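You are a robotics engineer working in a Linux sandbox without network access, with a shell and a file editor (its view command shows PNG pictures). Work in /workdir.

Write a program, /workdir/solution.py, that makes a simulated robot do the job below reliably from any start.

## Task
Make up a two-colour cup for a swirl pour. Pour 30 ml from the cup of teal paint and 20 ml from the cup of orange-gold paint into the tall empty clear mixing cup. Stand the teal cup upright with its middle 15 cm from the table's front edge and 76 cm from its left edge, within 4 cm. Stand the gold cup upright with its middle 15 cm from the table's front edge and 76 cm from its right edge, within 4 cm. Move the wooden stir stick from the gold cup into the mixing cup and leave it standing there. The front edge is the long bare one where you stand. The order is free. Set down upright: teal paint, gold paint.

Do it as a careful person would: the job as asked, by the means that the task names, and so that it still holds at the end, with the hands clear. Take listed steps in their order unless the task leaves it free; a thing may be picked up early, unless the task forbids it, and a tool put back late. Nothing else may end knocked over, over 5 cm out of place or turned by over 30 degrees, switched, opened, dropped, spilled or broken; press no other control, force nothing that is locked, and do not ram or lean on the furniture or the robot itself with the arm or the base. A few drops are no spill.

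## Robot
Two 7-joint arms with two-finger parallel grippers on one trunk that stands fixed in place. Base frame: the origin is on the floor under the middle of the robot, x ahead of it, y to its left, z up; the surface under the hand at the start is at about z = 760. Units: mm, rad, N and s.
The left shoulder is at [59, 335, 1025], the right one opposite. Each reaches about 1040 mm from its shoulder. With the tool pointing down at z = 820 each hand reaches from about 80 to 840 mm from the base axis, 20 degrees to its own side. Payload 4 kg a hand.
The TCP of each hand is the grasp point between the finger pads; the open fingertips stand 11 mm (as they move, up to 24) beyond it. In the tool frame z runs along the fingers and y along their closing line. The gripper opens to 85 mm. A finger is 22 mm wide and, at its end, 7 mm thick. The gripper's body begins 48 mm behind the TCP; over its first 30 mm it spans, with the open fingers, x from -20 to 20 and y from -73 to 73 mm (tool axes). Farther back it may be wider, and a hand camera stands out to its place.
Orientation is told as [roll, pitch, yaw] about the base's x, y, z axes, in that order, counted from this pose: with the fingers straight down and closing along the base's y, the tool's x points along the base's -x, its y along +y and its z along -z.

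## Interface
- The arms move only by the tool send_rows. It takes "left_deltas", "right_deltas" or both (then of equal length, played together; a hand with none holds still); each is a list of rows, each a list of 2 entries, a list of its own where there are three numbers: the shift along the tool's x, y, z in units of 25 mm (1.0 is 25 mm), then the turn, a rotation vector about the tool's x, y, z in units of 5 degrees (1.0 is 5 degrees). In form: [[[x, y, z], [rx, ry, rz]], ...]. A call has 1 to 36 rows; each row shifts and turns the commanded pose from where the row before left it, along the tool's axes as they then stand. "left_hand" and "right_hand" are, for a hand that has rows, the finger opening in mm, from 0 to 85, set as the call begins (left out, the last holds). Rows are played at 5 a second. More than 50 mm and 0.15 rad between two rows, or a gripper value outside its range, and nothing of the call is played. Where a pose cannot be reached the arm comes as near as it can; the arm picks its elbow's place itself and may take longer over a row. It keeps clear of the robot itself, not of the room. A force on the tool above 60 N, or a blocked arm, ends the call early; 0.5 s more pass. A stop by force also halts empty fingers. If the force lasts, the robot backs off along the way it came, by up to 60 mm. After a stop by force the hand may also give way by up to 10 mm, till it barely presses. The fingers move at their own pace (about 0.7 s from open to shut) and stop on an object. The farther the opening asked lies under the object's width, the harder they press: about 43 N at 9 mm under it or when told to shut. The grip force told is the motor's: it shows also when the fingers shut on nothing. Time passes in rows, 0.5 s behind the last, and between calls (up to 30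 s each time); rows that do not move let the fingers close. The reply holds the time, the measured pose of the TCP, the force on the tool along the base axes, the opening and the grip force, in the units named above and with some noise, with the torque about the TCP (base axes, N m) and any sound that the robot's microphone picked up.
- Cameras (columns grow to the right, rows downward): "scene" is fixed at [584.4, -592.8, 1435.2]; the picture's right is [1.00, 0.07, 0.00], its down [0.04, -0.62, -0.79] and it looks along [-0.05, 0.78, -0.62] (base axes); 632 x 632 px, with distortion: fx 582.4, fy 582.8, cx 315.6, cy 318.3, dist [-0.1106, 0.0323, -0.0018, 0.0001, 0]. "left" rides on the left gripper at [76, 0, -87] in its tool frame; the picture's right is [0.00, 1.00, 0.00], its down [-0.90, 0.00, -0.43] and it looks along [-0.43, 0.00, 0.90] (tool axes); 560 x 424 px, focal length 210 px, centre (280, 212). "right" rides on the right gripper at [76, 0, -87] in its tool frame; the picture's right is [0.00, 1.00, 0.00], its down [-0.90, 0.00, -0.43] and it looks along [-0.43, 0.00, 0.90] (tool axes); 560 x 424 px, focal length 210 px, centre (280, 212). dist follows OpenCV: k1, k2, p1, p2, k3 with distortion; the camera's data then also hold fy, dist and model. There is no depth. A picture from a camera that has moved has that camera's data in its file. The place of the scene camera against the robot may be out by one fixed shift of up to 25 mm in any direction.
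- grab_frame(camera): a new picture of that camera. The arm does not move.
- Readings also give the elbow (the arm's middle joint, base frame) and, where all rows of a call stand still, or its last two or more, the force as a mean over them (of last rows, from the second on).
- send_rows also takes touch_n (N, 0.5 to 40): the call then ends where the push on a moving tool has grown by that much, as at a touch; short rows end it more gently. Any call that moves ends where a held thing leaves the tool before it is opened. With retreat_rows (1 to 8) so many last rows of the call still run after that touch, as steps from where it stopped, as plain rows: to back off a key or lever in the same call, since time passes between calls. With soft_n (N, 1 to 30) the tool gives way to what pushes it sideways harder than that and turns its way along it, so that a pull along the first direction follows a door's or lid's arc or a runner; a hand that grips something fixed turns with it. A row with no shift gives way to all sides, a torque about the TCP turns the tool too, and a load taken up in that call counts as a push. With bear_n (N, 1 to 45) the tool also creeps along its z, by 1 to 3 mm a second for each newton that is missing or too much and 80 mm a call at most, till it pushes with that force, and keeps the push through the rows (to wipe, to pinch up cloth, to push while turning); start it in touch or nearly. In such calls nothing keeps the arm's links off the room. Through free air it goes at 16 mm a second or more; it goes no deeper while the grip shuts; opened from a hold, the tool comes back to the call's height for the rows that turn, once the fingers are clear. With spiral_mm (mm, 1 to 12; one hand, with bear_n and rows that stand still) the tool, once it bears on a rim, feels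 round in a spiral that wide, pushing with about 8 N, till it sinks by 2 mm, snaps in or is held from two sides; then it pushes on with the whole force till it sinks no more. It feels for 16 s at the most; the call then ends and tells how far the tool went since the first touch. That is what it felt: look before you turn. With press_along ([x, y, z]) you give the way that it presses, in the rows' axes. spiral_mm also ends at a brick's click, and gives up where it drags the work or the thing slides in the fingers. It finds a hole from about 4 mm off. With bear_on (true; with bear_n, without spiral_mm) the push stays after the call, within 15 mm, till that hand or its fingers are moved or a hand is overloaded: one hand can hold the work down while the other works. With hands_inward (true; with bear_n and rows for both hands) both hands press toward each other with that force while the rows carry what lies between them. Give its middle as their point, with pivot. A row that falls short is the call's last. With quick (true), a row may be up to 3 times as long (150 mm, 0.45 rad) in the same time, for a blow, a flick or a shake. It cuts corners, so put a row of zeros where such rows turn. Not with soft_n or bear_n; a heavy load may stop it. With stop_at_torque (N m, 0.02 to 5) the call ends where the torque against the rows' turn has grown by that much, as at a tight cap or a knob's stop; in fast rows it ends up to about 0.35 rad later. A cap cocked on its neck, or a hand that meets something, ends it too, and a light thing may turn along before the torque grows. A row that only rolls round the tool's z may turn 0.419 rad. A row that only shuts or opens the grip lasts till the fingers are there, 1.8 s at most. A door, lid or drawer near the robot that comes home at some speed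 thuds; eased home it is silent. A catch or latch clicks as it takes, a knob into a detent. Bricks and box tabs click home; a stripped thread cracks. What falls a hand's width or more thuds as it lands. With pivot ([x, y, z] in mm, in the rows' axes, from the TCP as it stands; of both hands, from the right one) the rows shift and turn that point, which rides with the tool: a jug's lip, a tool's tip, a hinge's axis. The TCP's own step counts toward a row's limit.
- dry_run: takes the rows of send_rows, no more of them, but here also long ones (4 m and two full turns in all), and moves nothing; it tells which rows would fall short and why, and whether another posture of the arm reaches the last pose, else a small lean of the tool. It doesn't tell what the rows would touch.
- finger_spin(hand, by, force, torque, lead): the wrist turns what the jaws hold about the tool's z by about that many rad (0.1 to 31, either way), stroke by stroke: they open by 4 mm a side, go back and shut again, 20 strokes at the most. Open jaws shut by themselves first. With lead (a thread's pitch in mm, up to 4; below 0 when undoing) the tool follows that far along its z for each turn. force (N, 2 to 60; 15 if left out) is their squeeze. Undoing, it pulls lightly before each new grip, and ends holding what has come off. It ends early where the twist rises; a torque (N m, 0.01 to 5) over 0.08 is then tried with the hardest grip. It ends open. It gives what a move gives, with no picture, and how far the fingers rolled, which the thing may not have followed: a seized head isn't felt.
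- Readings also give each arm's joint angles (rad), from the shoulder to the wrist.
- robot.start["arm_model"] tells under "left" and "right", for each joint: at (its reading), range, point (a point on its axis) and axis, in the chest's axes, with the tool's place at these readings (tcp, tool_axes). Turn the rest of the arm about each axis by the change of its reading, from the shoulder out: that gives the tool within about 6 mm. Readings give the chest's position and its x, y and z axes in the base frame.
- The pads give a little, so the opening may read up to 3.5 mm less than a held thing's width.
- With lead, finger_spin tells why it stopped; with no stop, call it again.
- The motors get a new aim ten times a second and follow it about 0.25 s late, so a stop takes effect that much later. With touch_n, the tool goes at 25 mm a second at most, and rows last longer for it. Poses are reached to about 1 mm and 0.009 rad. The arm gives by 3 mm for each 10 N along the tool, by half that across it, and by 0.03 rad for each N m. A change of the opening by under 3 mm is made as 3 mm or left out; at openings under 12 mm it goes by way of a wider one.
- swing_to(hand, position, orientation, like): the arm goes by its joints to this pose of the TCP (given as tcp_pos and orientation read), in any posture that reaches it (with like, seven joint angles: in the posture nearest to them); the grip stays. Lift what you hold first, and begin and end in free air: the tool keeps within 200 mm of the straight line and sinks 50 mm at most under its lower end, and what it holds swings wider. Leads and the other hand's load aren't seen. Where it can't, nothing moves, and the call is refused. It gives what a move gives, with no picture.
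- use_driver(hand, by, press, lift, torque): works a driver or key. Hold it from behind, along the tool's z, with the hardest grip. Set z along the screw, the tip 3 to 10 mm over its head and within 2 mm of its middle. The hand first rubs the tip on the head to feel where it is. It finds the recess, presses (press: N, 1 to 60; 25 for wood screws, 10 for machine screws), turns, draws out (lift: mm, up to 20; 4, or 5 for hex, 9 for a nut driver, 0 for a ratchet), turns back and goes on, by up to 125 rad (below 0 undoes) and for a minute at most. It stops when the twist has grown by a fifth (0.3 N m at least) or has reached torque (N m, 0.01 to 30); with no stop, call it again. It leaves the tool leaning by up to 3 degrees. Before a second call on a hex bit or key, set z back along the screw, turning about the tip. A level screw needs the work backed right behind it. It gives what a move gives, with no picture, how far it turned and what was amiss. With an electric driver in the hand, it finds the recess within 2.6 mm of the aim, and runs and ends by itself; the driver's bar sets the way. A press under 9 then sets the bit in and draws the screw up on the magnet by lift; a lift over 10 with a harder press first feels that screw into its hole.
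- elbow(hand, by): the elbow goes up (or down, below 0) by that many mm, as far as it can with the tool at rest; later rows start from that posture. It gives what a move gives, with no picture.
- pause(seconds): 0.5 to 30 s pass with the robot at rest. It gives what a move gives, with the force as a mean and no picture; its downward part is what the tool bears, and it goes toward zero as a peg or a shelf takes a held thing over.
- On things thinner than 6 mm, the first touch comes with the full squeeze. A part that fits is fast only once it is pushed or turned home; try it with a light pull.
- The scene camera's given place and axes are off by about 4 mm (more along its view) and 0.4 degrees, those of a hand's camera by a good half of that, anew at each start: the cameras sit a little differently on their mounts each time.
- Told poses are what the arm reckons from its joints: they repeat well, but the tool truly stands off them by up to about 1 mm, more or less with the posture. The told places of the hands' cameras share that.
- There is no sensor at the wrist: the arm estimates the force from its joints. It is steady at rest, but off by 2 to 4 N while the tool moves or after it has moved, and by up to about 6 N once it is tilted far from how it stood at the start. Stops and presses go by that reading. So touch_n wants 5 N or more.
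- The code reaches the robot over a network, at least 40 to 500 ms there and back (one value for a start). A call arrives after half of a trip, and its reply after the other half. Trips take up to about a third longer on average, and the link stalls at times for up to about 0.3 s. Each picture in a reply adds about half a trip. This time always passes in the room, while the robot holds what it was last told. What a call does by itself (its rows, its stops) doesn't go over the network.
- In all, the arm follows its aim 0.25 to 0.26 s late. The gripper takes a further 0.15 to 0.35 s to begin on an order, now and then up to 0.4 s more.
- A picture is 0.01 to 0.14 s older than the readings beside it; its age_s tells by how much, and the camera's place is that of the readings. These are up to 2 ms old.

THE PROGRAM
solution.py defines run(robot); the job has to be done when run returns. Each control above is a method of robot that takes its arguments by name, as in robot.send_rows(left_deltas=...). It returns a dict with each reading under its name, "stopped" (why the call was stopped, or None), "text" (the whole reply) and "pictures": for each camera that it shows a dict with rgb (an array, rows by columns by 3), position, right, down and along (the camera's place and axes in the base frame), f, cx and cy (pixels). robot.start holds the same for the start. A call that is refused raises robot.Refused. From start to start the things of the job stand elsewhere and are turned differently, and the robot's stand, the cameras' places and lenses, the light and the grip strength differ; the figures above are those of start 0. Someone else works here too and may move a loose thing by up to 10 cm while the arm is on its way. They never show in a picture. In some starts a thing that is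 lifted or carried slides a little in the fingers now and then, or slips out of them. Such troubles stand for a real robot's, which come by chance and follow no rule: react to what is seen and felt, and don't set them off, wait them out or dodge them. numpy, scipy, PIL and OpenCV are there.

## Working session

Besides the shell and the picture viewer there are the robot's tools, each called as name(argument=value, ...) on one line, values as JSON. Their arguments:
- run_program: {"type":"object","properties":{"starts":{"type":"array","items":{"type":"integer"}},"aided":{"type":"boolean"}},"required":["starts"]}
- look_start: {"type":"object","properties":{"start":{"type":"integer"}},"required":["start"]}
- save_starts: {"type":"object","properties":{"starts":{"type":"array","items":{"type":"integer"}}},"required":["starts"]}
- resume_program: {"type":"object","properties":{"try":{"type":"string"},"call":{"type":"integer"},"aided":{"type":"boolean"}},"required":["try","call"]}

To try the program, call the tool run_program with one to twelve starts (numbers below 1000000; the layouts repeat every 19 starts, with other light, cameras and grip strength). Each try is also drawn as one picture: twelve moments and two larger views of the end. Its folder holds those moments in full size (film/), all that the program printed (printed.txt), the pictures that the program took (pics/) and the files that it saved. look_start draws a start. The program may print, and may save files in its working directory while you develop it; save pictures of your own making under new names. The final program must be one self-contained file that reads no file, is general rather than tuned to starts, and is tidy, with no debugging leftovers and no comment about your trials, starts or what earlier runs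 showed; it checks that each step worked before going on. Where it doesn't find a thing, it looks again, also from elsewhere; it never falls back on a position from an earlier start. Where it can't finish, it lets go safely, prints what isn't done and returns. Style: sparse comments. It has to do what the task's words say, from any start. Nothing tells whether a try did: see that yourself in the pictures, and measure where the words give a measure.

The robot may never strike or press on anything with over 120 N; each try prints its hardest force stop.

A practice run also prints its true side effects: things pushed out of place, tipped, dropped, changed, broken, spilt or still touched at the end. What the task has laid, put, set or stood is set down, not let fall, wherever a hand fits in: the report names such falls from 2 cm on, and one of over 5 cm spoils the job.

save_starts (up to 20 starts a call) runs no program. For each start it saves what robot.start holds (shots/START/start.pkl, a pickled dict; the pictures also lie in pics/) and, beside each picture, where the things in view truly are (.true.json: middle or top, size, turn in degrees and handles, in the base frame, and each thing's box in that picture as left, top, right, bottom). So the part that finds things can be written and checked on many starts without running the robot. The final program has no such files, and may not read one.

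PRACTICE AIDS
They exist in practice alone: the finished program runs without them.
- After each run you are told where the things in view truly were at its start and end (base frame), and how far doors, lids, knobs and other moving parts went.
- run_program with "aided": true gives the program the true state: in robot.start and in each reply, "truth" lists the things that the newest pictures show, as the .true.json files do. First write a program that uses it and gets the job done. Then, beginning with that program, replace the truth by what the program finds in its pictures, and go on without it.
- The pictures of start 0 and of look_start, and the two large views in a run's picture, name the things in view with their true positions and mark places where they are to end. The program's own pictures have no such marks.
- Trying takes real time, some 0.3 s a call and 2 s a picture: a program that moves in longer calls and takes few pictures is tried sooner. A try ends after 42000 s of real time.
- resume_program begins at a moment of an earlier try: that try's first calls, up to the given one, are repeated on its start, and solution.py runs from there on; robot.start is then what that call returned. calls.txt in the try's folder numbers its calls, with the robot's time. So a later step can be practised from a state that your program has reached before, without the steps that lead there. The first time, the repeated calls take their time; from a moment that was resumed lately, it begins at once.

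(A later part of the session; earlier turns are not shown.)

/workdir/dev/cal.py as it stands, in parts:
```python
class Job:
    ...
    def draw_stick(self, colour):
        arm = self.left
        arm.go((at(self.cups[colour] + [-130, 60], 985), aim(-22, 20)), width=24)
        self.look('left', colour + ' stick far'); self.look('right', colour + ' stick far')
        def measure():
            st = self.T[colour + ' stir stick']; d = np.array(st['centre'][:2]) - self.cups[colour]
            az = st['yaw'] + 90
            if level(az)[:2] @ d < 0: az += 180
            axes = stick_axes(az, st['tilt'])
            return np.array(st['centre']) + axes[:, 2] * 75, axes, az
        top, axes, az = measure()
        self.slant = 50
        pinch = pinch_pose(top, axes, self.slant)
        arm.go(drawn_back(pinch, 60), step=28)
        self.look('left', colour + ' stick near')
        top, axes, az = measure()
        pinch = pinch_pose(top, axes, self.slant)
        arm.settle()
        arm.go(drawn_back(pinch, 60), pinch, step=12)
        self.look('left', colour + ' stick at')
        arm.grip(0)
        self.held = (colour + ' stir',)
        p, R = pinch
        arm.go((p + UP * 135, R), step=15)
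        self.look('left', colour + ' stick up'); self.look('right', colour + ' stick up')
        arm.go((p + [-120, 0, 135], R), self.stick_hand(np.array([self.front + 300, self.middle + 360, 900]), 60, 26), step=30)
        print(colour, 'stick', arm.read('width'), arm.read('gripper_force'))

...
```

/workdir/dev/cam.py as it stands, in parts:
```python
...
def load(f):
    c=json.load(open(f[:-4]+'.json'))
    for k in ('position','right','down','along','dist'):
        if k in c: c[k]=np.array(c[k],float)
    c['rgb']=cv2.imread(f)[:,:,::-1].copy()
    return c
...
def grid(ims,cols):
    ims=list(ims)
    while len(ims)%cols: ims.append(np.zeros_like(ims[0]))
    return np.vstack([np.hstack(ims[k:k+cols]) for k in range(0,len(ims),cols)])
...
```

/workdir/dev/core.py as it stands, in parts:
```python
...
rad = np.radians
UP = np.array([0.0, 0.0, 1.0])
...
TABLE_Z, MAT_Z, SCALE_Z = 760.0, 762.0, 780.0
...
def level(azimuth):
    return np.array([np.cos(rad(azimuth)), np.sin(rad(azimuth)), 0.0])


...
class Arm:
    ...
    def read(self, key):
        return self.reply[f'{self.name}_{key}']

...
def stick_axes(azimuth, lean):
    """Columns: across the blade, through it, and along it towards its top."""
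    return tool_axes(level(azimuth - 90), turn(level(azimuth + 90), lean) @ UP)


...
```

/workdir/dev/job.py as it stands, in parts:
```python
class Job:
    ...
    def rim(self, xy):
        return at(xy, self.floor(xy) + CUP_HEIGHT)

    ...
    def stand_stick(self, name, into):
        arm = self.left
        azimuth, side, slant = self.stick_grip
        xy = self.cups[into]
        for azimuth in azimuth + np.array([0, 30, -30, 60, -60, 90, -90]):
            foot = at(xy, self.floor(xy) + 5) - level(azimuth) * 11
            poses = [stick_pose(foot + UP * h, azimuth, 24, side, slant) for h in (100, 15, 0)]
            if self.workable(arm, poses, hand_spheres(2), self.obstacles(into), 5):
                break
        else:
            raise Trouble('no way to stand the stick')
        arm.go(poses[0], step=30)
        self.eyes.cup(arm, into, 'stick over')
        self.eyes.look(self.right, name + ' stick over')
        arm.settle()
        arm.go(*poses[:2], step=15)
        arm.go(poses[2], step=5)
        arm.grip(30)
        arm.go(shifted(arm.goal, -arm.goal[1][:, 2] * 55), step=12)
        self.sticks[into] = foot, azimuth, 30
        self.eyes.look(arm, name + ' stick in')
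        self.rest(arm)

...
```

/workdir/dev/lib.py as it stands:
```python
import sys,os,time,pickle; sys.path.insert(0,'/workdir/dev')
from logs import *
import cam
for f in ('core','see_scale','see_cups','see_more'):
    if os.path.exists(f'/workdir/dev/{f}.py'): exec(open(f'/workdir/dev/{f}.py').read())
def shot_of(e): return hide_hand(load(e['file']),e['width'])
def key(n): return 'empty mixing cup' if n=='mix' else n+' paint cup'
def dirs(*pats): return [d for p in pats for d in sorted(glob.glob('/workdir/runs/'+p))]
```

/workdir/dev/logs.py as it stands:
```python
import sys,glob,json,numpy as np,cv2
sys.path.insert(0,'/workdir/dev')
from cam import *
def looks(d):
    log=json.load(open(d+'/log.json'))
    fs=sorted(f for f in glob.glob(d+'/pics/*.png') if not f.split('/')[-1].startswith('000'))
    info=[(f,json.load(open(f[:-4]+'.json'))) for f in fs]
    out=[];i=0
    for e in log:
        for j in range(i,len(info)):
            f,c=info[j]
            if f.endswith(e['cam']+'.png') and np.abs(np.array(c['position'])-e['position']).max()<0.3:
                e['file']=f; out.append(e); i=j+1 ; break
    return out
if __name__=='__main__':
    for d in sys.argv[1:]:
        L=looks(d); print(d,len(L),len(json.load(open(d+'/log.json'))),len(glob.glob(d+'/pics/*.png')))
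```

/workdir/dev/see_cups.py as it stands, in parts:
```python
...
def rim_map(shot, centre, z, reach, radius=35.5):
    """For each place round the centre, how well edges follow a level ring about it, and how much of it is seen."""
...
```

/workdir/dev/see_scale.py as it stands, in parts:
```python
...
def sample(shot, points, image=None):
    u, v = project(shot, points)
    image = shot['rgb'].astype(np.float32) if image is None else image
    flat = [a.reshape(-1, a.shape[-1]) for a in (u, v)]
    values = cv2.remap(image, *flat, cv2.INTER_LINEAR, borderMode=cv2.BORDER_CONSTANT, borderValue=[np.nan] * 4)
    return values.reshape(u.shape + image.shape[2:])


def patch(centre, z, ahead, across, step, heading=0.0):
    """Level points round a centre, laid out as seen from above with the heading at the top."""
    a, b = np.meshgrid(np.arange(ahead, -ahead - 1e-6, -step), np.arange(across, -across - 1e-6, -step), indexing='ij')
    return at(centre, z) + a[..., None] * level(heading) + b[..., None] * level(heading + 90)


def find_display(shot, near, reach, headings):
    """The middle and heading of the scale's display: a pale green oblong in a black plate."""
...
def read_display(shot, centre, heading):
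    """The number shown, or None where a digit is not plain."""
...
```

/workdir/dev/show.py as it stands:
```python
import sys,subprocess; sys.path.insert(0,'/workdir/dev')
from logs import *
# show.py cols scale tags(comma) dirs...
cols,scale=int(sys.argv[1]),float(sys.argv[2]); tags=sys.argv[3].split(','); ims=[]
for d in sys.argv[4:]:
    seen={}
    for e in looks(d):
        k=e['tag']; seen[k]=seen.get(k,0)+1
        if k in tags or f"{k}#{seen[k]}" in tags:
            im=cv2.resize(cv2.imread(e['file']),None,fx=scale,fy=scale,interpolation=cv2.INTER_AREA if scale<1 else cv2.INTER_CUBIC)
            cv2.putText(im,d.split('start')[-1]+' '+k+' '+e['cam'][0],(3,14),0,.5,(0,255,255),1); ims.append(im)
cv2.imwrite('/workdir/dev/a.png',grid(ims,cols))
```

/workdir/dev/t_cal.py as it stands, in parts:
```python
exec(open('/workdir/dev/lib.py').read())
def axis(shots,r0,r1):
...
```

View /workdir/dev/a.png

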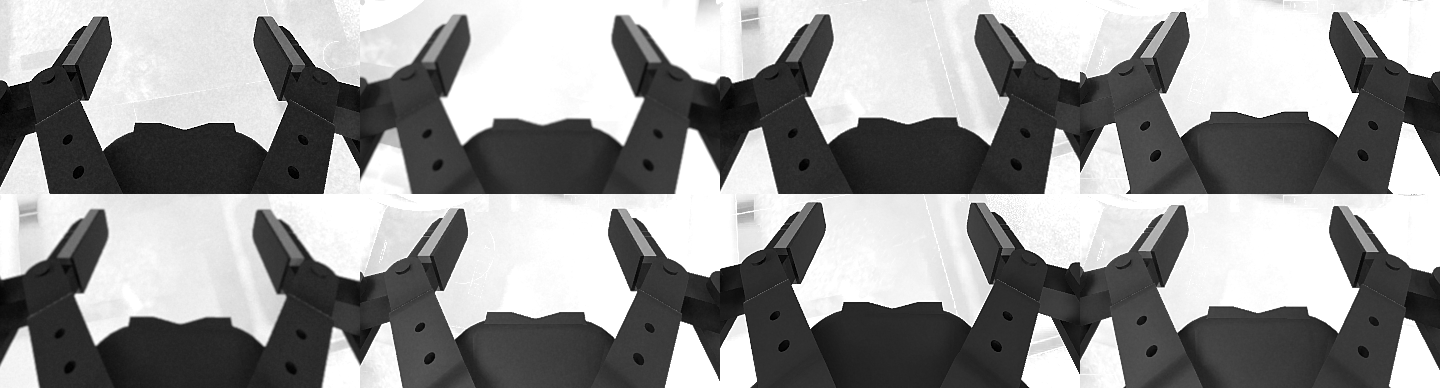

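```bash
cd /workdir; cat > dev/t_rim.py <<'E'
exec(open('/workdir/dev/lib.py').read())
if len(sys.argv)>1: EPS,SIG=map(float,sys.argv[1:3])
res={}; hard=[]
for d in dirs('020_*','018_*'):
    for e in looks(d):
        t=e['tag'].split(' ',1)
        if len(t)<2 or t[1] not in('high','low','put','station','over','stick over','stick far') or (t[1]=='over' and t[0]!='mix'): continue
        if t[1]=='stick over' and e['cam']=='right': continue
        c=np.array(e['truth'][key(t[0])]['centre']); s=shot_of(e); R=45
        fit,seen=rim_map(s,c[:2],c[2]+44,R); sc=fit/np.maximum(seen,.7)
        P=patch(c[:2],0,R,R,1.0)[...,:2]-c[:2]; near=np.linalg.norm(P,axis=-1)<8
        i=np.unravel_index(np.where(near,sc,-1).argmax(),sc.shape)
        pk=(sc==ndimage.maximum_filter(sc,5))&(np.linalg.norm(P-P[i],axis=-1)>4); j=np.unravel_index(np.where(pk,sc,-1).argmax(),sc.shape)
        res.setdefault((t[0] if t[0]=='mix' else 'cup',t[1],int(c[2])),[]).append((sc[i],sc[j],*P[i],seen[i]))
        im=np.nan_to_num(sample(s,patch(c[:2],c[2]+44,70,70,.5)))[...,::-1].astype(np.uint8).copy()
        for q,col in((P[i],(0,255,0)),(P[j],(0,0,255))):
            for a in range(0,360,30): p=q+level(a)[:2]*35.5; cv2.circle(im,(int(140-2*p[1]),int(140-2*p[0])),1,col,-1)
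        cv2.putText(im,'%s %s %.2f %.2f'%(d.split('start')[1],e['tag'],sc[i],sc[j]),(2,12),0,.45,(0,255,255)); hard.append((sc[i]-sc[j],im))
for k,v in sorted(res.items()):
    v=np.array(v); print(k,len(v),'score %.2f/%.2f'%(v[:,0].min(),np.median(v[:,0])),'false %.2f'%v[:,1].max(),'margin %.2f'%(v[:,0]-v[:,1]).min(),'err',np.linalg.norm(v[:,2:4],axis=1).max().round(1))
hard.sort(key=lambda x:x[0]); cv2.imwrite('dev/a.png',grid([h[1] for h in hard[:12]],6))
E
python3 dev/t_rim.py
```

```text
('cup', 'high', 804) 20 score 0.63/0.75 false 0.61 margin 0.07 err 4.5
('cup', 'high', 806) 22 score 0.60/0.69 false 0.49 margin 0.12 err 4.1
('cup', 'high', 824) 62 score 0.83/0.90 false 0.72 margin 0.12 err 5.4
('cup', 'low', 804) 20 score 0.60/0.70 false 0.54 margin 0.12 err 5.4
('cup', 'low', 806) 22 score 0.48/0.57 false 0.46 margin 0.09 err 4.5
('cup', 'low', 824) 62 score 0.73/0.81 false 0.62 margin 0.13 err 6.1
('cup', 'put', 804) 42 score 0.47/0.69 false 0.60 margin 0.03 err 4.5
('cup', 'put', 824) 62 score 0.82/0.89 false 0.83 margin 0.09 err 5.4
('cup', 'stick far', 804) 22 score 0.73/0.79 false 0.61 margin 0.14 err 6.4
('cup', 'stick over', 804) 10 score 0.65/0.75 false 0.58 margin 0.12 err 5.7
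('mix', 'over', 806) 42 score 0.41/0.54 false 0.39 margin 0.09 err 7.2
('mix', 'station', 806) 42 score 0.49/0.76 false 0.46 margin 0.06 err 4.0
('mix', 'stick over', 806) 10 score 0.60/0.68 false 0.50 margin 0.21 err 7.1
```

View /workdir/dev/a.png

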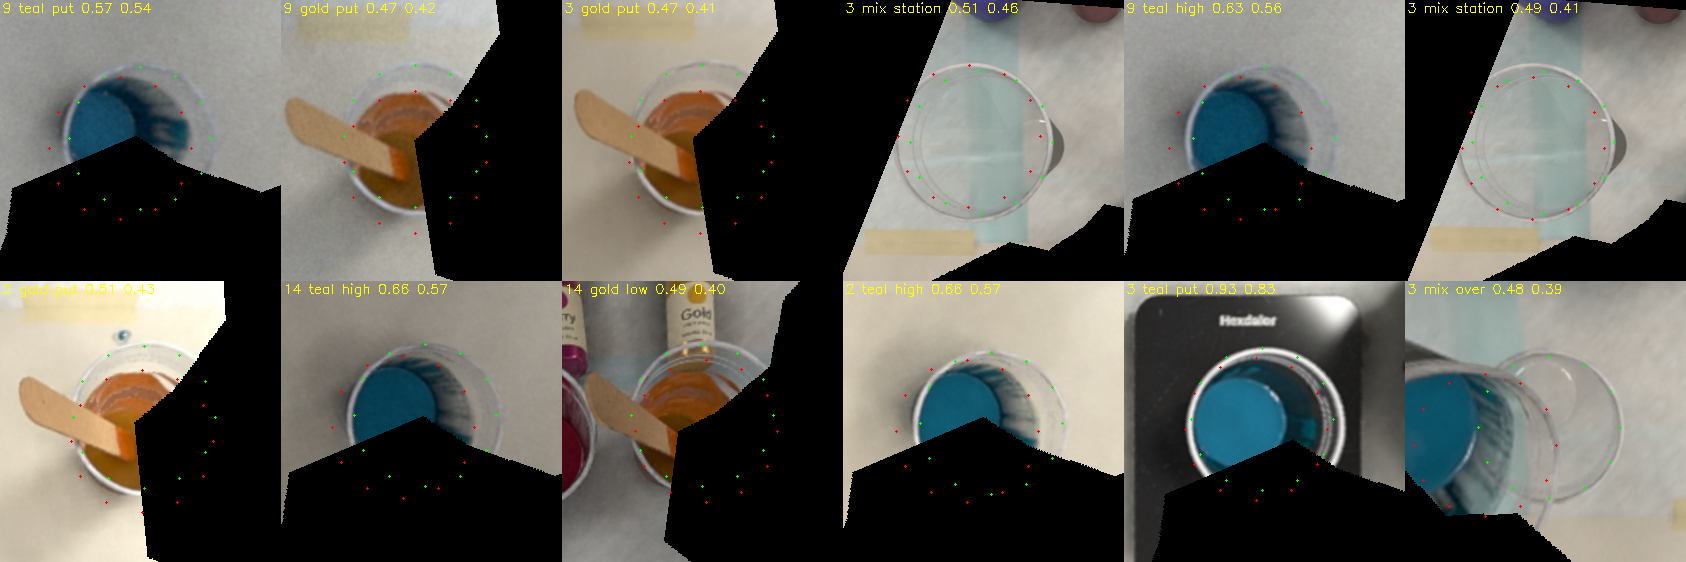

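```bash
cd /workdir; cat > dev/t_rad.py <<'E'
exec(open('/workdir/dev/lib.py').read())
SIG=1.0
res={}
for d in dirs('020_*','018_start14','018_start3'):
    for e in looks(d):
        t=e['tag'].split(' ',1)
        if len(t)<2 or t[1] not in('station','stick over','stick far','over') or (t[1]=='over' and t[0]!='mix'): continue
        if t[1]=='stick over' and e['cam']=='right': continue
        c=np.array(e['truth'][key(t[0])]['centre']); s=shot_of(e)
        rs=np.arange(32,41,.5); v=[rim_map(s,c[:2],c[2]+44,8,r)[0].max() for r in rs]
        res.setdefault((t[0],t[1]),[]).append(rs[np.argmax(v)])
for k,v in res.items(): print(k,np.mean(v).round(1),np.std(v).round(1),np.min(v),np.max(v))
print([ (t['name'],t.get('size')) for t in e['truth'].values()])
E
python3 dev/t_rad.py
```

```text
('teal', 'stick far') 33.2 1.7 32.0 36.5
('mix', 'station') 36.1 1.0 35.0 38.5
('mix', 'over') 36.2 0.6 35.0 37.5
('teal', 'stick over') 36.0 0.3 35.5 36.5
('gold', 'stick far') 35.3 0.5 34.5 36.0
('mix', 'stick over') 36.4 0.7 35.5 37.5
[('teal paint cup', [73.0, 73.0, 88.0]), ('empty mixing cup', [73.0, 71.0, 88.0]), ('bare table front', [1700.0, 220.0]), ('gold paint cup', [73.0, 73.0, 88.0]), ('gold stir stick', [18.0, 2.0, 150.0]), ('cup pour', [33.0, 33.0]), ('small riser cup', [49.0, 47.0, 44.0]), ('white stir stick', [18.0, 2.0, 150.0]), ('measuring jug', [163.0, 122.0, 120.0]), ('teal stir stick', [18.0, 2.0, 150.0]), ('copper stir stick', [18.0, 2.0, 150.0]), ('violet stir stick', [18.0, 2.0, 150.0]), ('copper paint cup', [73.0, 73.0, 88.0]), ('violet paint cup', [73.0, 73.0, 88.0]), ('berry stir stick', [18.0, 2.0, 150.0]), ('berry paint cup', [73.0, 73.0, 88.0])]
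```

```bash
cd /workdir; cat > dev/see_cups.py <<'E'


def prepare(shot, width):
    """The picture as floats with its cast taken out, and NaN where the hand is in the way."""
    tip = 20 + 0.9 * width
    side = np.array([[tip, 227], [tip + 14, 250], [tip + 45, 280], [tip + 85, 281], [tip + 300, 440]])
    outline = np.vstack([side, side[::-1] * [-1, 1]]) + [shot['cx'], 0]
    image = shot['rgb'].astype(np.float32)
    hand = cv2.fillPoly(np.zeros(image.shape[:2], np.uint8), [outline.astype(np.int32)], 1) > 0
    image *= 200 / np.percentile(image[~hand], 70, axis=0).clip(20).astype(np.float32)
    image[hand] = np.nan
    return dict(shot, rgb=image)


def rim_map(shot, centre, z, reach):
    """For each place round the centre, how well edges follow a cup's rim about it, and how much of it is seen."""
    size = 41
    grey = cv2.GaussianBlur(np.sqrt(shot['rgb'].mean(2) + 10), (0, 0), 0.7)
    dy, dx = np.gradient(sample(shot, patch(centre, z, reach + size, reach + size, 1.0), grey))
    seen = np.isfinite(dx + dy)
    if seen.sum() < 500:
        return np.zeros((2, 2 * reach + 1, 2 * reach + 1))
    g = np.nan_to_num(dx + 1j * dy)
    energy = ndimage.gaussian_filter(np.abs(g) ** 2, 1.5) + EPS * np.percentile(np.abs(g[seen]) ** 2, 30) + 1e-9
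    v, u = np.mgrid[-size:size + 1, -size:size + 1]
    ring = np.exp(-0.5 * ((np.hypot(u, v) - 36) / SIG) ** 2)
    ring /= ring.sum()
    fit = signal.fftconvolve(g ** 2 / energy, ring * np.exp(-2j * np.arctan2(v, u)), 'valid').real
    return np.array([fit, signal.fftconvolve(seen, ring, 'valid')])


def hsv(colours):
    colours = np.nan_to_num(colours, nan=128.0).astype(np.float32)
    return np.moveaxis(cv2.cvtColor(colours.reshape(1, -1, 3) / 255, cv2.COLOR_RGB2HSV).reshape(colours.shape), -1, 0)


EPS, SIG = 4, 1.5
E
sed -i 's/hide_hand(/prepare(/' dev/lib.py
cat > dev/t_sur.py <<'E'
exec(open('/workdir/dev/lib.py').read())
if len(sys.argv)>1: EPS,SIG=map(float,sys.argv[1:3])
ROW={'copper':(479,255),'teal':(481,154),'violet':(486,56),'berry':(486,-39),'gold':(494,-130)}
cols={}; ims=[]
for d in dirs('020_*','018_*'):
    L=[e for e in looks(d) if e['tag']=='survey']; T=L[-1]['truth']; tab=np.array(T['bare table front']['top'][:2])-[127,0]
    true={k:tab+v for k,v in ROW.items()}; true['mix']=np.array(T[key('mix')]['centre'][:2])
    c=tab+[380,0]; R=400; t0=time.time()
    S=[shot_of(e) for e in L]; M=np.array([rim_map(s,c,850,R) for s in S])
    sc=ndimage.grey_dilation(M[:,0],(1,5,5)).sum(0)/np.maximum(M[:,1].sum(0),1.4)
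    sc=ndimage.gaussian_filter(sc,1)
    P=patch(c,0,R,R,1.0)[...,:2]; pk=np.argwhere((sc==ndimage.maximum_filter(sc,61))&(sc>.2)); pk=sorted(map(tuple,pk),key=lambda i:-sc[i])
    out=[]
    for i in pk[:8]:
        n=min(true,key=lambda k:np.linalg.norm(true[k]-P[i])); e=np.linalg.norm(true[n]-P[i])
        out.append(f'{n[:3]}:{sc[i]:.2f}/{e:.0f}' if e<15 else f'X{(P[i]-tab).astype(int)}:{sc[i]:.2f}')
        if e<15:
            for s in S:
                pts=np.array([patch(P[i],z,12,12,3) for z in (772,780,788)]); cols.setdefault(n,[]).append(hsv(sample(s,pts)).reshape(3,-1))
    print(d[-4:],*out,round(time.time()-t0,1))
    ims.append(np.clip(sc[150:600,::1]*300,0,255).astype(np.uint8)[::2,::2])
cv2.imwrite('dev/a.png',grid(ims,4))
for n,v in cols.items():
    print(n,'hue',np.round(np.sort([np.median(((x[0]+60)%360-60)[x[1]>=np.median(x[1])]) for x in v])[[0,1,len(v)//2,-2,-1]]),'sat',np.round(np.sort([np.percentile(x[1],75) for x in v])[[0,1,len(v)//2,-2,-1]],2))
E
python3 dev/t_sur.py
```

```text
art1 gol:0.76/2 tea:0.74/1 ber:0.74/2 vio:0.71/2 mix:0.61/3 cop:0.58/3 X[ 494 -263]:0.48 X[450 335]:0.36 0.6
rt10 gol:0.84/1 ber:0.81/1 vio:0.73/2 tea:0.72/1 cop:0.70/2 mix:0.47/2 X[ 506 -234]:0.33 X[441 334]:0.33 0.4
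t116 gol:0.81/2 ber:0.75/3 cop:0.72/1 vio:0.72/1 tea:0.68/1 mix:0.39/1 X[ 504 -233]:0.34 X[443 337]:0.33 0.4
rt15 ber:0.82/5 gol:0.80/6 vio:0.75/4 cop:0.70/4 tea:0.64/4 X[ 476 -265]:0.33 X[ 510 -261]:0.32 X[447 339]:0.31 0.4
art2 vio:0.75/4 ber:0.73/6 tea:0.71/3 cop:0.66/4 gol:0.62/9 mix:0.42/7 X[535 112]:0.34 X[ 500 -237]:0.34 0.4
art4 gol:0.84/2 cop:0.76/3 tea:0.73/3 ber:0.71/3 vio:0.69/2 mix:0.53/1 X[ 492 -266]:0.39 X[549 -71]:0.35 0.4
art6 ber:0.72/4 tea:0.69/2 vio:0.67/3 mix:0.61/1 gol:0.60/1 cop:0.58/2 X[ 495 -272]:0.41 X[446 340]:0.35 0.4
art9 gol:0.80/1 ber:0.75/3 mix:0.73/2 tea:0.71/3 vio:0.68/2 cop:0.61/3 X[ 496 -266]:0.40 X[ 422 -376]:0.34 0.4
t116 gol:0.85/2 ber:0.75/2 tea:0.73/1 vio:0.72/1 cop:0.66/1 mix:0.61/2 X[ 507 -250]:0.37 X[459 348]:0.32 0.4
rt14 gol:0.79/5 ber:0.78/3 tea:0.75/3 mix:0.72/2 vio:0.69/3 cop:0.65/2 X[ 501 -270]:0.45 X[446 320]:0.35 0.4
art3 ber:0.77/4 gol:0.77/3 tea:0.74/7 vio:0.68/5 cop:0.60/8 mix:0.57/5 X[ 505 -259]:0.45 X[543 -76]:0.36 0.4
art9 tea:0.77/3 gol:0.76/2 ber:0.74/3 vio:0.68/3 mix:0.63/1 cop:0.62/5 X[ 495 -263]:0.40 X[539 -77]:0.30 0.4
gold hue [10. 13. 22. 28. 29.] sat [0.37 0.38 0.62 0.98 0.98]
teal hue [197. 197. 202. 204. 210.] sat [0.15 0.21 0.37 0.96 0.96]
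berry hue [-14. -13. -10.  -3.  -2.] sat [0.18 0.21 0.32 0.95 0.96]
violet hue [242. 244. 249. 254. 255.] sat [0.22 0.27 0.42 0.89 0.93]
mix hue [  0.   0. 179. 219. 232.] sat [0.   0.   0.02 0.1  0.13]
copper hue [-1. -1.  5.  9. 10.] sat [0.11 0.12 0.29 0.47 0.48]
```

```bash
cd /workdir; cat > dev/t_wood.py <<'E'
exec(open('/workdir/dev/lib.py').read())
rows=[];geo=[]
for d in dirs('020_*','018_*'):
    for e in looks(d):
        t=e['tag'].split(' ',1)
        if len(t)<2 or t[1] not in('stick far','high','put') or t[0]+' stir stick' not in e['seen']: continue
        st=e['truth'][t[0]+' stir stick']; c=np.array(e['truth'][key(t[0])]['centre'])
        if np.linalg.norm(np.array(st['centre'][:2])-c[:2])>30: continue
        az=st['yaw']+90
        if level(az)[:2]@(np.array(st['centre'][:2])-c[:2])<0: az+=180
        A=stick_axes(az,st['tilt']); foot=np.array(st['centre'])-A[:,2]*75
        geo.append([*((foot-c)@np.array([level(az),level(az+90),UP]).T+[0,0,44]),st['tilt']])
        s=shot_of(e); pts=np.array([[foot+A[:,2]*k+A[:,0]*w for k in range(105,142,3)] for w in(-3,0,3)]); col=sample(s,pts)
        if np.isnan(col).mean()>.3: continue
        ok=~np.isnan(col[...,0]); h=hsv(col)[:,ok]
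        bg=sample(s,patch(c[:2],760,90,90,6)); b=hsv(bg)[:,~np.isnan(bg[...,0])]
        rows.append([*np.median(h,1),*np.median(b,1),t[1]=='stick far'])
rows=np.array(rows); np.set_printoptions(suppress=True,precision=2)
print(len(rows)); print(np.percentile(rows[rows[:,6]>0],[0,10,50,90,100],axis=0)); print(np.percentile(rows[rows[:,6]==0],[0,10,50,90,100],axis=0)); print(np.percentile(geo,[0,10,50,90,100],axis=0))
E
python3 dev/t_wood.py; python3 dev/show.py 6 0.55 "gold stick far,teal high#1,gold high#1" runs/020_start{1,2,4,6,10,15}
```

```text
42
[[29.11  0.38  0.54 20.69  0.03  0.67  1.  ]
 [29.49  0.4   0.58 27.62  0.03  0.67  1.  ]
 [34.4   0.44  0.62 34.83  0.05  0.69  1.  ]
 [35.21  0.46  0.68 40.82  0.08  0.72  1.  ]
 [35.77  0.47  0.72 45.6   0.1   0.72  1.  ]]
[[ 29.61   0.37   0.66  30.77   0.04   0.56   0.  ]
 [ 30.24   0.38   0.68  33.42   0.05   0.57   0.  ]
 [ 30.88   0.39   0.7  107.06   0.05   0.67   0.  ]
 [ 31.71   0.42   0.74 207.3    0.07   0.77   0.  ]
 [ 32.3    0.42   0.77 214.79   0.07   0.77   0.  ]]
[[-21.77  -2.     3.71  30.  ]
 [-21.72  -0.94   3.71  30.  ]
 [-20.53  -0.33   4.4   32.  ]
 [-17.41   1.     4.4   32.  ]
 [-17.41   1.78   4.4   32.  ]]
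```

View /workdir/dev/a.png

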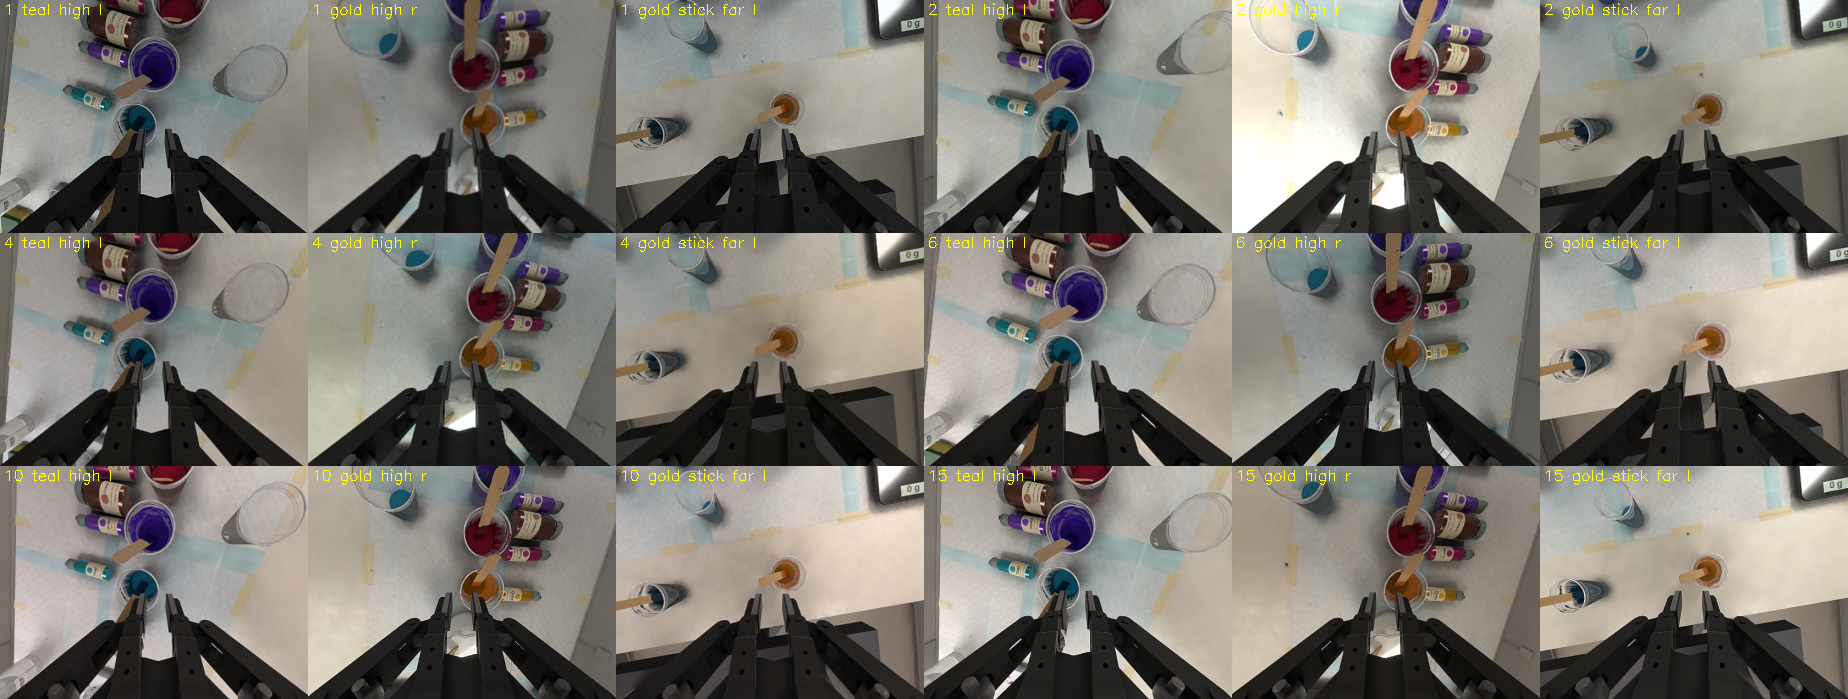

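```bash
cd /workdir; cat > dev/t_slip.py <<'E'
exec(open('/workdir/dev/lib.py').read())
np.set_printoptions(suppress=True,precision=1)
for d in dirs(*sys.argv[1:]):
    out=[];cur=None
    for e in json.load(open(d+'/log.json')):
        t=e['tag'].split(' ',1)
        if e['cam']=='left' and t[-1] in('stick up','stick over'):
            n='teal' if t[0]=='teal' else 'gold'
            if n+' stir stick' not in e['seen']: out.append('?'); continue
            st=e['truth'][n+' stir stick']; p,R=map(np.array,e['pose'])
            out.append(f"{(R.T@(np.array(st['centre'])-p)).round(0)}t{st['tilt']:.0f}w{e['width']}")
    print(d[-4:],*out)
E
python3 dev/t_slip.py '020_*' '018_*'; python3 - <<'E'
import glob,json,numpy as np
z=set()
for f in glob.glob('/workdir/shots/*/pics/*scene.true.json'):
    T=json.load(open(f)); T=T if isinstance(T,list) else T.get('things',T)
    for t in T:
        if t['name']=='bare table front': z.add((tuple(t['top']),t['yaw']))
print(z)
D=[(76,73.6,49),(49,75.2,44),(69,75.8,44),(44,76.1,40),(71,75.8,44),(87,70,64),(64,71.6,56),(66,77,39),(83,71.3,60),(60,70.9,56),(65,77.7,38),(38,78.3,34),(76,73.6,51),(51,75.3,43),
(64,75.9,42),(42,77.7,36),(70,72.6,54),(54,74,45),(58,77,39),(39,78.1,34),(69,73.6,52),(52,72.6,50),(72,72.4,55),(71,72.8,53),(58,76.3,41),(41,76.2,38),(53,78.3,35),(36,86,18),(45,86,19),(55,86,19),(53,86,20),(38,86,20),(35,86,19)]
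D=np.array(D); W0,T,W1=D.T; p=W0-W1
for name,X in dict(a=[np.log(W1),np.log(p)],b=[np.log(W1),np.sqrt(p)],c=[np.log(W1),np.log(p),np.log(p)*np.log(W1)],d=[np.log(W1),np.log(W1)**2,np.log(p)],e=[np.log(W1),np.log(W1)**2,np.log(p),np.log(p)*np.log(W1)]).items():
    X=np.column_stack([np.ones(len(T))]+X); w=W1/13
    k=np.linalg.lstsq(X*w[:,None],T*w,rcond=None)[0]; r=(X@k-T)*w
    print(name,k.round(3),'g resid',r.std().round(2),np.abs(r).max().round(2)); 
    if name in'ac': print(r.round(1))
E
```

```text
art1 [ 0.  0. 70.]t20w1.5 [ 0.  0. 70.]t24w1.5 [ 0.  0. 70.]t20w1.5 [ 0.  0. 69.]t24w1.5
rt10 [ 0.  1. 70.]t20w1.6 [ 1.  0. 69.]t24w1.6 [ 0.  1. 71.]t20w1.6 [-0.  0. 71.]t24w1.6
t116 [ 1.  0. 70.]t20w1.5 [ 1.  0. 71.]t24w1.5 [-0.  1. 70.]t20w1.5 [-1.  1. 70.]t24w1.5
rt15 [-0.  0. 71.]t20w1.6 [ 0.  1. 70.]t24w1.6 [ 0.  1. 70.]t21w1.6 [ 1.  2. 72.]t24w1.6
art2 [-1.  0. 74.]t20w1.6 [-1.  0. 75.]t24w1.6 [ 1.  1. 71.]t20w1.6 [ 1.  1. 71.]t24w1.6
art4 [ 1. -0. 70.]t20w1.7 [ 0. -0. 70.]t24w1.7 [-0.  1. 69.]t21w1.7 [-0.  1. 69.]t24w1.7
art6 [ 0. -0. 70.]t20w1.5 [ 0. -0. 71.]t24w1.5 [ 0. -0. 70.]t20w1.5 [-0. -0. 70.]t24w1.5
art9 [-1.  1. 71.]t20w1.6 [-1.  0. 71.]t24w1.6 [-0.  1. 71.]t20w1.6 [-1.  1. 70.]t24w1.6
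t116 [-1.  0. 70.]t20w1.5
rt14 [ 2. -1. 70.]t20w1.6 [ 1. -1. 72.]t24w1.6 [ 1. -0. 71.]t20w1.6 [ 1. -1. 72.]t24w1.6
art3 [-0.  1. 71.]t20w1.6 [-1.  1. 76.]t24w1.6 [ 1.  2. 71.]t20w1.6 [ 1.  3. 75.]t24w1.6
art9 [-0. -0. 70.]t20w1.6
{((417.0, 0.0, 760.0), -90.0), ((467.0, 0.0, 760.0), -90.0), ((418.0, 50.0, 760.0), -90.0), ((468.0, 50.0, 760.0), -90.0), ((367.0, -50.0, 760.0), -90.0), ((367.0, 0.0, 760.0), -90.0)}
a [124.344 -13.325   0.469] g resid 1.05 2.3
[ 1.6 -1.8 -1.2 -0.8 -1.1  2.   0.4  0.2 -0.2  2.  -0.8 -0.8 -0.5 -0.3
  0.3 -0.7 -0.4  2.3 -0.3  0.  -2.3 -0.2 -0.5 -0.  -0.3  0.6  0.1  1.6
  0.9  1.2  0.1 -0.3  0.6]
b [124.333 -13.297   0.289] g resid 1.08 2.47
c [129.83  -14.765  -1.466   0.508] g resid 1.01 2.3
[ 1.7 -1.7 -1.3 -0.5 -1.1  2.2  0.   0.1  0.   1.3 -0.9 -0.2 -0.4 -0.3
  0.3 -0.4 -0.5  2.3 -0.3  0.5 -2.3 -0.6 -0.5  0.  -0.3  1.   0.1  1.6
  0.7  0.7 -0.3 -0.4  0.6]
d [105.337  -2.868  -1.437   0.519] g resid 0.93 2.55
e [109.192  -4.302  -1.326  -0.327   0.221] g resid 0.92 2.53
```

```bash
cd /workdir; cat > dev/see_more.py <<'E'


def find_corner(shot, side):
    """The table's front corner on that side, where its top stands out from the floor along two edges."""
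    near, step, band, run = shot['position'][:2] + [-120, 200 * side], 2.0, 4, 50
    grey = np.log(shot['rgb'].mean(2) + 10)
    best = 0.15, None
    for heading in range(-12, 13, 3):
        points = patch(near, TABLE_Z, 380, 380, step, heading)[::-1, ::side]
        top = sample(shot, points, grey)
        ahead, inward = (np.nan_to_num(np.roll(top, -band // 2, k) - np.roll(top, band // 2, k)).clip(-0.4, 0.4) for k in (0, 1))
        edges = [ndimage.uniform_filter1d(e, run, k, mode='constant') for k, e in ((1, ahead), (0, inward))]
        score = np.minimum(*[np.roll(e, -run // 2, k) - np.roll(e, run // 2, k).clip(0) for k, e in zip((1, 0), edges)])
        score = ndimage.gaussian_filter(score, 1)
        if score.max() > best[0]:
            best = score.max(), points.reshape(-1, 3)[score.argmax(), :2]
    find_corner.dbg = best[0]
    return best[1]


def stick_foot(rim, azimuth, lean):
    """Where a stick's foot is when it leans on the rim."""
    return rim - UP * 84 - level(azimuth) * (84 * np.tan(rad(lean)) - 31)


def find_stick(shots, rim):
    """The azimuth of the wooden stick that leans out of a cup, or None."""
    azimuths = np.arange(-90, 270, 2)
    along, across = np.meshgrid(np.arange(104, 146, 3), [-6, -3, 0, 3, 6, -15, -12, 12, 15])
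    points = np.array([stick_foot(rim, a, LEAN) + np.dstack([across, 0 * across, along]) @ stick_axes(a, LEAN).T for a in azimuths])
    colours = np.array([sample(shot, points) for shot in shots])
    hue, saturation, value = hsv(colours)
    wood = (20 < hue) & (hue < 45) & (0.27 < saturation) & (saturation < 0.58) & (value > 0.3)
    seen = np.isfinite(colours[..., 0])
    share = lambda rows: wood[:, :, rows].sum((0, 2, 3)) / np.maximum(seen[:, :, rows].sum((0, 2, 3)), 50)
    score = ndimage.gaussian_filter1d(share(slice(0, 5)) - share(slice(5, 9)), 1.5, mode='wrap')
    find_stick.dbg = score.max(), score[np.abs((azimuths - azimuths[score.argmax()] + 180) % 360 - 180) > 30].max()
    return float(azimuths[score.argmax()]) if score.max() > 0.45 else None


LEAN = 30.5
E
cat > dev/t_more.py <<'E'
exec(open('/workdir/dev/lib.py').read())
for d in dirs(*sys.argv[1:]):
    L=looks(d); out=[]; tab=np.array(L[0]['truth']['bare table front']['top'][:2])-[127,0]
    for e in L:
        if e['tag']=='corner':
            side=1 if e['cam']=='left' else -1; c=find_corner(shot_of(e),side)
            out.append(f"C{None if c is None else (c-tab-[0,910*side]).round()}{find_corner.dbg:.2f}")
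        t=e['tag'].split(' ',1)
        if t[-1]=='stick far':
            st=e['truth'][t[0]+' stir stick']; c=np.array(e['truth'][key(t[0])]['centre']); s=shot_of(e)
            fit,seen=rim_map(s,c[:2],c[2]+44,9); i=np.unravel_index(fit.argmax(),fit.shape); rim=patch(c[:2],c[2]+44,9,9,1.)[i]
            a=find_stick([s],rim); az=st['yaw']+90
            if level(az)[:2]@(np.array(st['centre'][:2])-c[:2])<0: az+=180
            tip=np.array(st['centre'])+stick_axes(az,st['tilt'])[:,2]*75
            out.append(f"S{(a-az+180)%360-180:.0f} {(stick_foot(rim,a,LEAN)+stick_axes(a,LEAN)[:,2]*150-tip).round()}{np.round(find_stick.dbg,2)}")
    S=[e for e in L if e['tag']=='survey']
    for n in('teal','gold'):
        c=np.array(S[-1]['truth'][key(n)]['centre']); out.append(f"{find_stick([shot_of(e) for e in S],c+[0,0,44])}{np.round(find_stick.dbg,2)}")
    print(d[-4:],*out)
E
time python3 dev/t_more.py '020_*' '018_*'
```

```text
art1 C[ 3. -3.]0.28 C[2. 1.]0.34 S0 [-1. -2.  2.][0.9 0. ] S0 [-2. -3.  2.][0.89 0.03] 86.0[0.85 0.25] 98.0[0.8  0.42]
rt10 C[ 6. -2.]0.30 C[2. 6.]0.29 S0 [ 0. -2.  2.][0.9 0. ] S-1 [-1. -2.  2.][0.87 0.  ] 84.0[0.89 0.16] 98.0[0.84 0.07]
t116 C[ 4. -1.]0.28 C[4. 0.]0.30 S-2 [3. 0. 1.][0.88 0.  ] S-2 [-1. -3.  2.][0.88 0.  ] 86.0[0.89 0.12] 98.0[0.83 0.06]
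rt15 C[1. 2.]0.30 C[2. 8.]0.29 S0 [5. 5. 1.][0.88 0.  ] S1 [4. 4. 2.][0.91 0.01] 86.0[0.88 0.13] None[0.39 0.07]
art2 C[ 5. -8.]0.31 C[-7.  5.]0.31 S-2 [-1.  3.  2.][0.88 0.  ] S0 [-3.  2.  2.][0.9 0. ] 92.0[0.86 0.09] 98.0[0.69 0.05]
art4 C[-0. -4.]0.33 C[2. 0.]0.35 S0 [-1.  1.  2.][0.9 0. ] S1 [-3.  1.  2.][0.9 0. ] 86.0[0.83 0.14] 96.0[0.82 0.09]
art6 C[3. 1.]0.28 C[3. 1.]0.34 S1 [ 1. -6.  2.][0.9 0. ] S1 [ 0. -5.  2.][0.89 0.04] 82.0[0.7  0.19] 104.0[0.63 0.3 ]
art9 C[-4. -0.]0.29 C[-0. -0.]0.35 S-1 [-1. -0.  1.][0.9 0. ] S0 [ 1. -1.  2.][0.89 0.01] 90.0[0.86 0.13] 98.0[0.82 0.13]
t116 C[ 3. -1.]0.27 C[4. 3.]0.36 S-1 [ 1. -0.  1.][0.87 0.  ] 86.0[0.89 0.16] 98.0[0.83 0.05]
rt14 C[ 3. -2.]0.27 C[-5. -1.]0.30 S0 [ 3. -0.  1.][0.89 0.  ] S1 [ 2. -2.  2.][0.9 0. ] 84.0[0.87 0.28] 94.0[0.63 0.37]
art3 C[-2.  0.]0.29 C[-2.  5.]0.31 S0 [2. 2. 2.][0.91 0.  ] S1 [3. 2. 2.][0.88 0.  ] 88.0[0.86 0.17] 96.0[0.5  0.23]
art9 C[-5. -0.]0.30 C[-3.  1.]0.30 S-2 [ 1. -2.  2.][0.89 0.  ] 90.0[0.85 0.19] 98.0[0.83 0.17]
real	0m7.384s
user	0m6.959s
sys	0m0.599s
```

```bash
cd /workdir; cat > dev/t_jug.py <<'E'
exec(open('/workdir/dev/lib.py').read())
src=open('/workdir/dev/see_cups.py').read().replace('def rim_map(shot, centre, z, reach):','def rim_map(shot, centre, z, reach, radius=36):').replace('size = 41','size = int(radius) + 5').replace('- 36) / SIG','- radius) / SIG'); exec(src)
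for d in dirs('020_*','018_start14','018_start3'):
    A=looks(d); L=[e for e in A if e['tag']=='survey']; T=L[-1]['truth']; tab=np.array(T['bare table front']['top'][:2])-[127,0]
    c=tab+[380,0]; R=400; S=[shot_of(e) for e in L]; out=[]
    for r in (58,60,62):
        M=np.array([rim_map(s,c,882,R,r) for s in S])
        sc=ndimage.gaussian_filter(ndimage.grey_dilation(M[:,0],(1,5,5)).sum(0)/np.maximum(M[:,1].sum(0),1.4),1)
        P=patch(c,0,R,R,1.0)[...,:2]; pk=np.argwhere((sc==ndimage.maximum_filter(sc,61))); pk=sorted(map(tuple,pk),key=lambda i:-sc[i])
        out.append(f'{(P[pk[0]]-tab).astype(int)}{sc[pk[0]]:.2f}/{sc[pk[1]]:.2f}')
    D=[e for e in A if e['tag'].endswith('display')]; q=[]
    for e in D[::2] if '020' in d else D:
        s=shot_of(e); sc,xy,h=find_display(s,tab+[299,-500],12,np.arange(-3,3.1,1)); read_display(s,xy,h); q.append([sc,*read_display.dbg])
    e=[e for e in A if e['tag']=='scale'][0]; s=shot_of(e); sc,xy,h=find_display(s,s['position'][:2],200,range(-30,31,6))
    f=max(find_display(s:=shot_of(e),s['position'][:2]+[60,0],200,range(-30,31,10))[0] for e in A if e['tag'] in('survey','corner') and e['cam']=='left')
    print(d[-4:],*out,np.min(q,0).round(2),'scale %.2f'%sc,(xy-tab).round(),h,'false %.2f'%f)
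E
python3 dev/t_jug.py
```

```text
art1 [ 490 -245]0.58/0.30 [ 489 -248]0.55/0.29 [ 485 -244]0.48/0.30 [0.94 0.9  0.13] scale 0.89 [ 296. -500.] 0 false 0.00
rt10 [ 493 -244]0.57/0.28 [ 492 -245]0.58/0.26 [ 492 -245]0.47/0.24 [0.95 0.91 0.11] scale 0.55 [ 328. -383.] 0 false 0.00
t116 [ 495 -245]0.56/0.30 [ 493 -246]0.59/0.26 [ 492 -245]0.50/0.24 [0.97 0.93 0.13] scale 0.56 [ 330. -383.] 0 false 0.00
rt15 [ 493 -240]0.53/0.26 [ 492 -241]0.58/0.24 [ 491 -240]0.52/0.24 [0.96 0.91 0.13] scale 0.55 [ 331. -382.] 0 false 0.00Traceback (most recent call last):
  File "/workdir/dev/t_jug.py", line 16, in <module>
    print(d[-4:],*out,np.min(q,0).round(2),'scale %.2f'%sc,(xy-tab).round(),h,'false %.2f'%f)
                                                            ~~^~~~
TypeError: unsupported operand type(s) for -: 'NoneType' and 'float'
```

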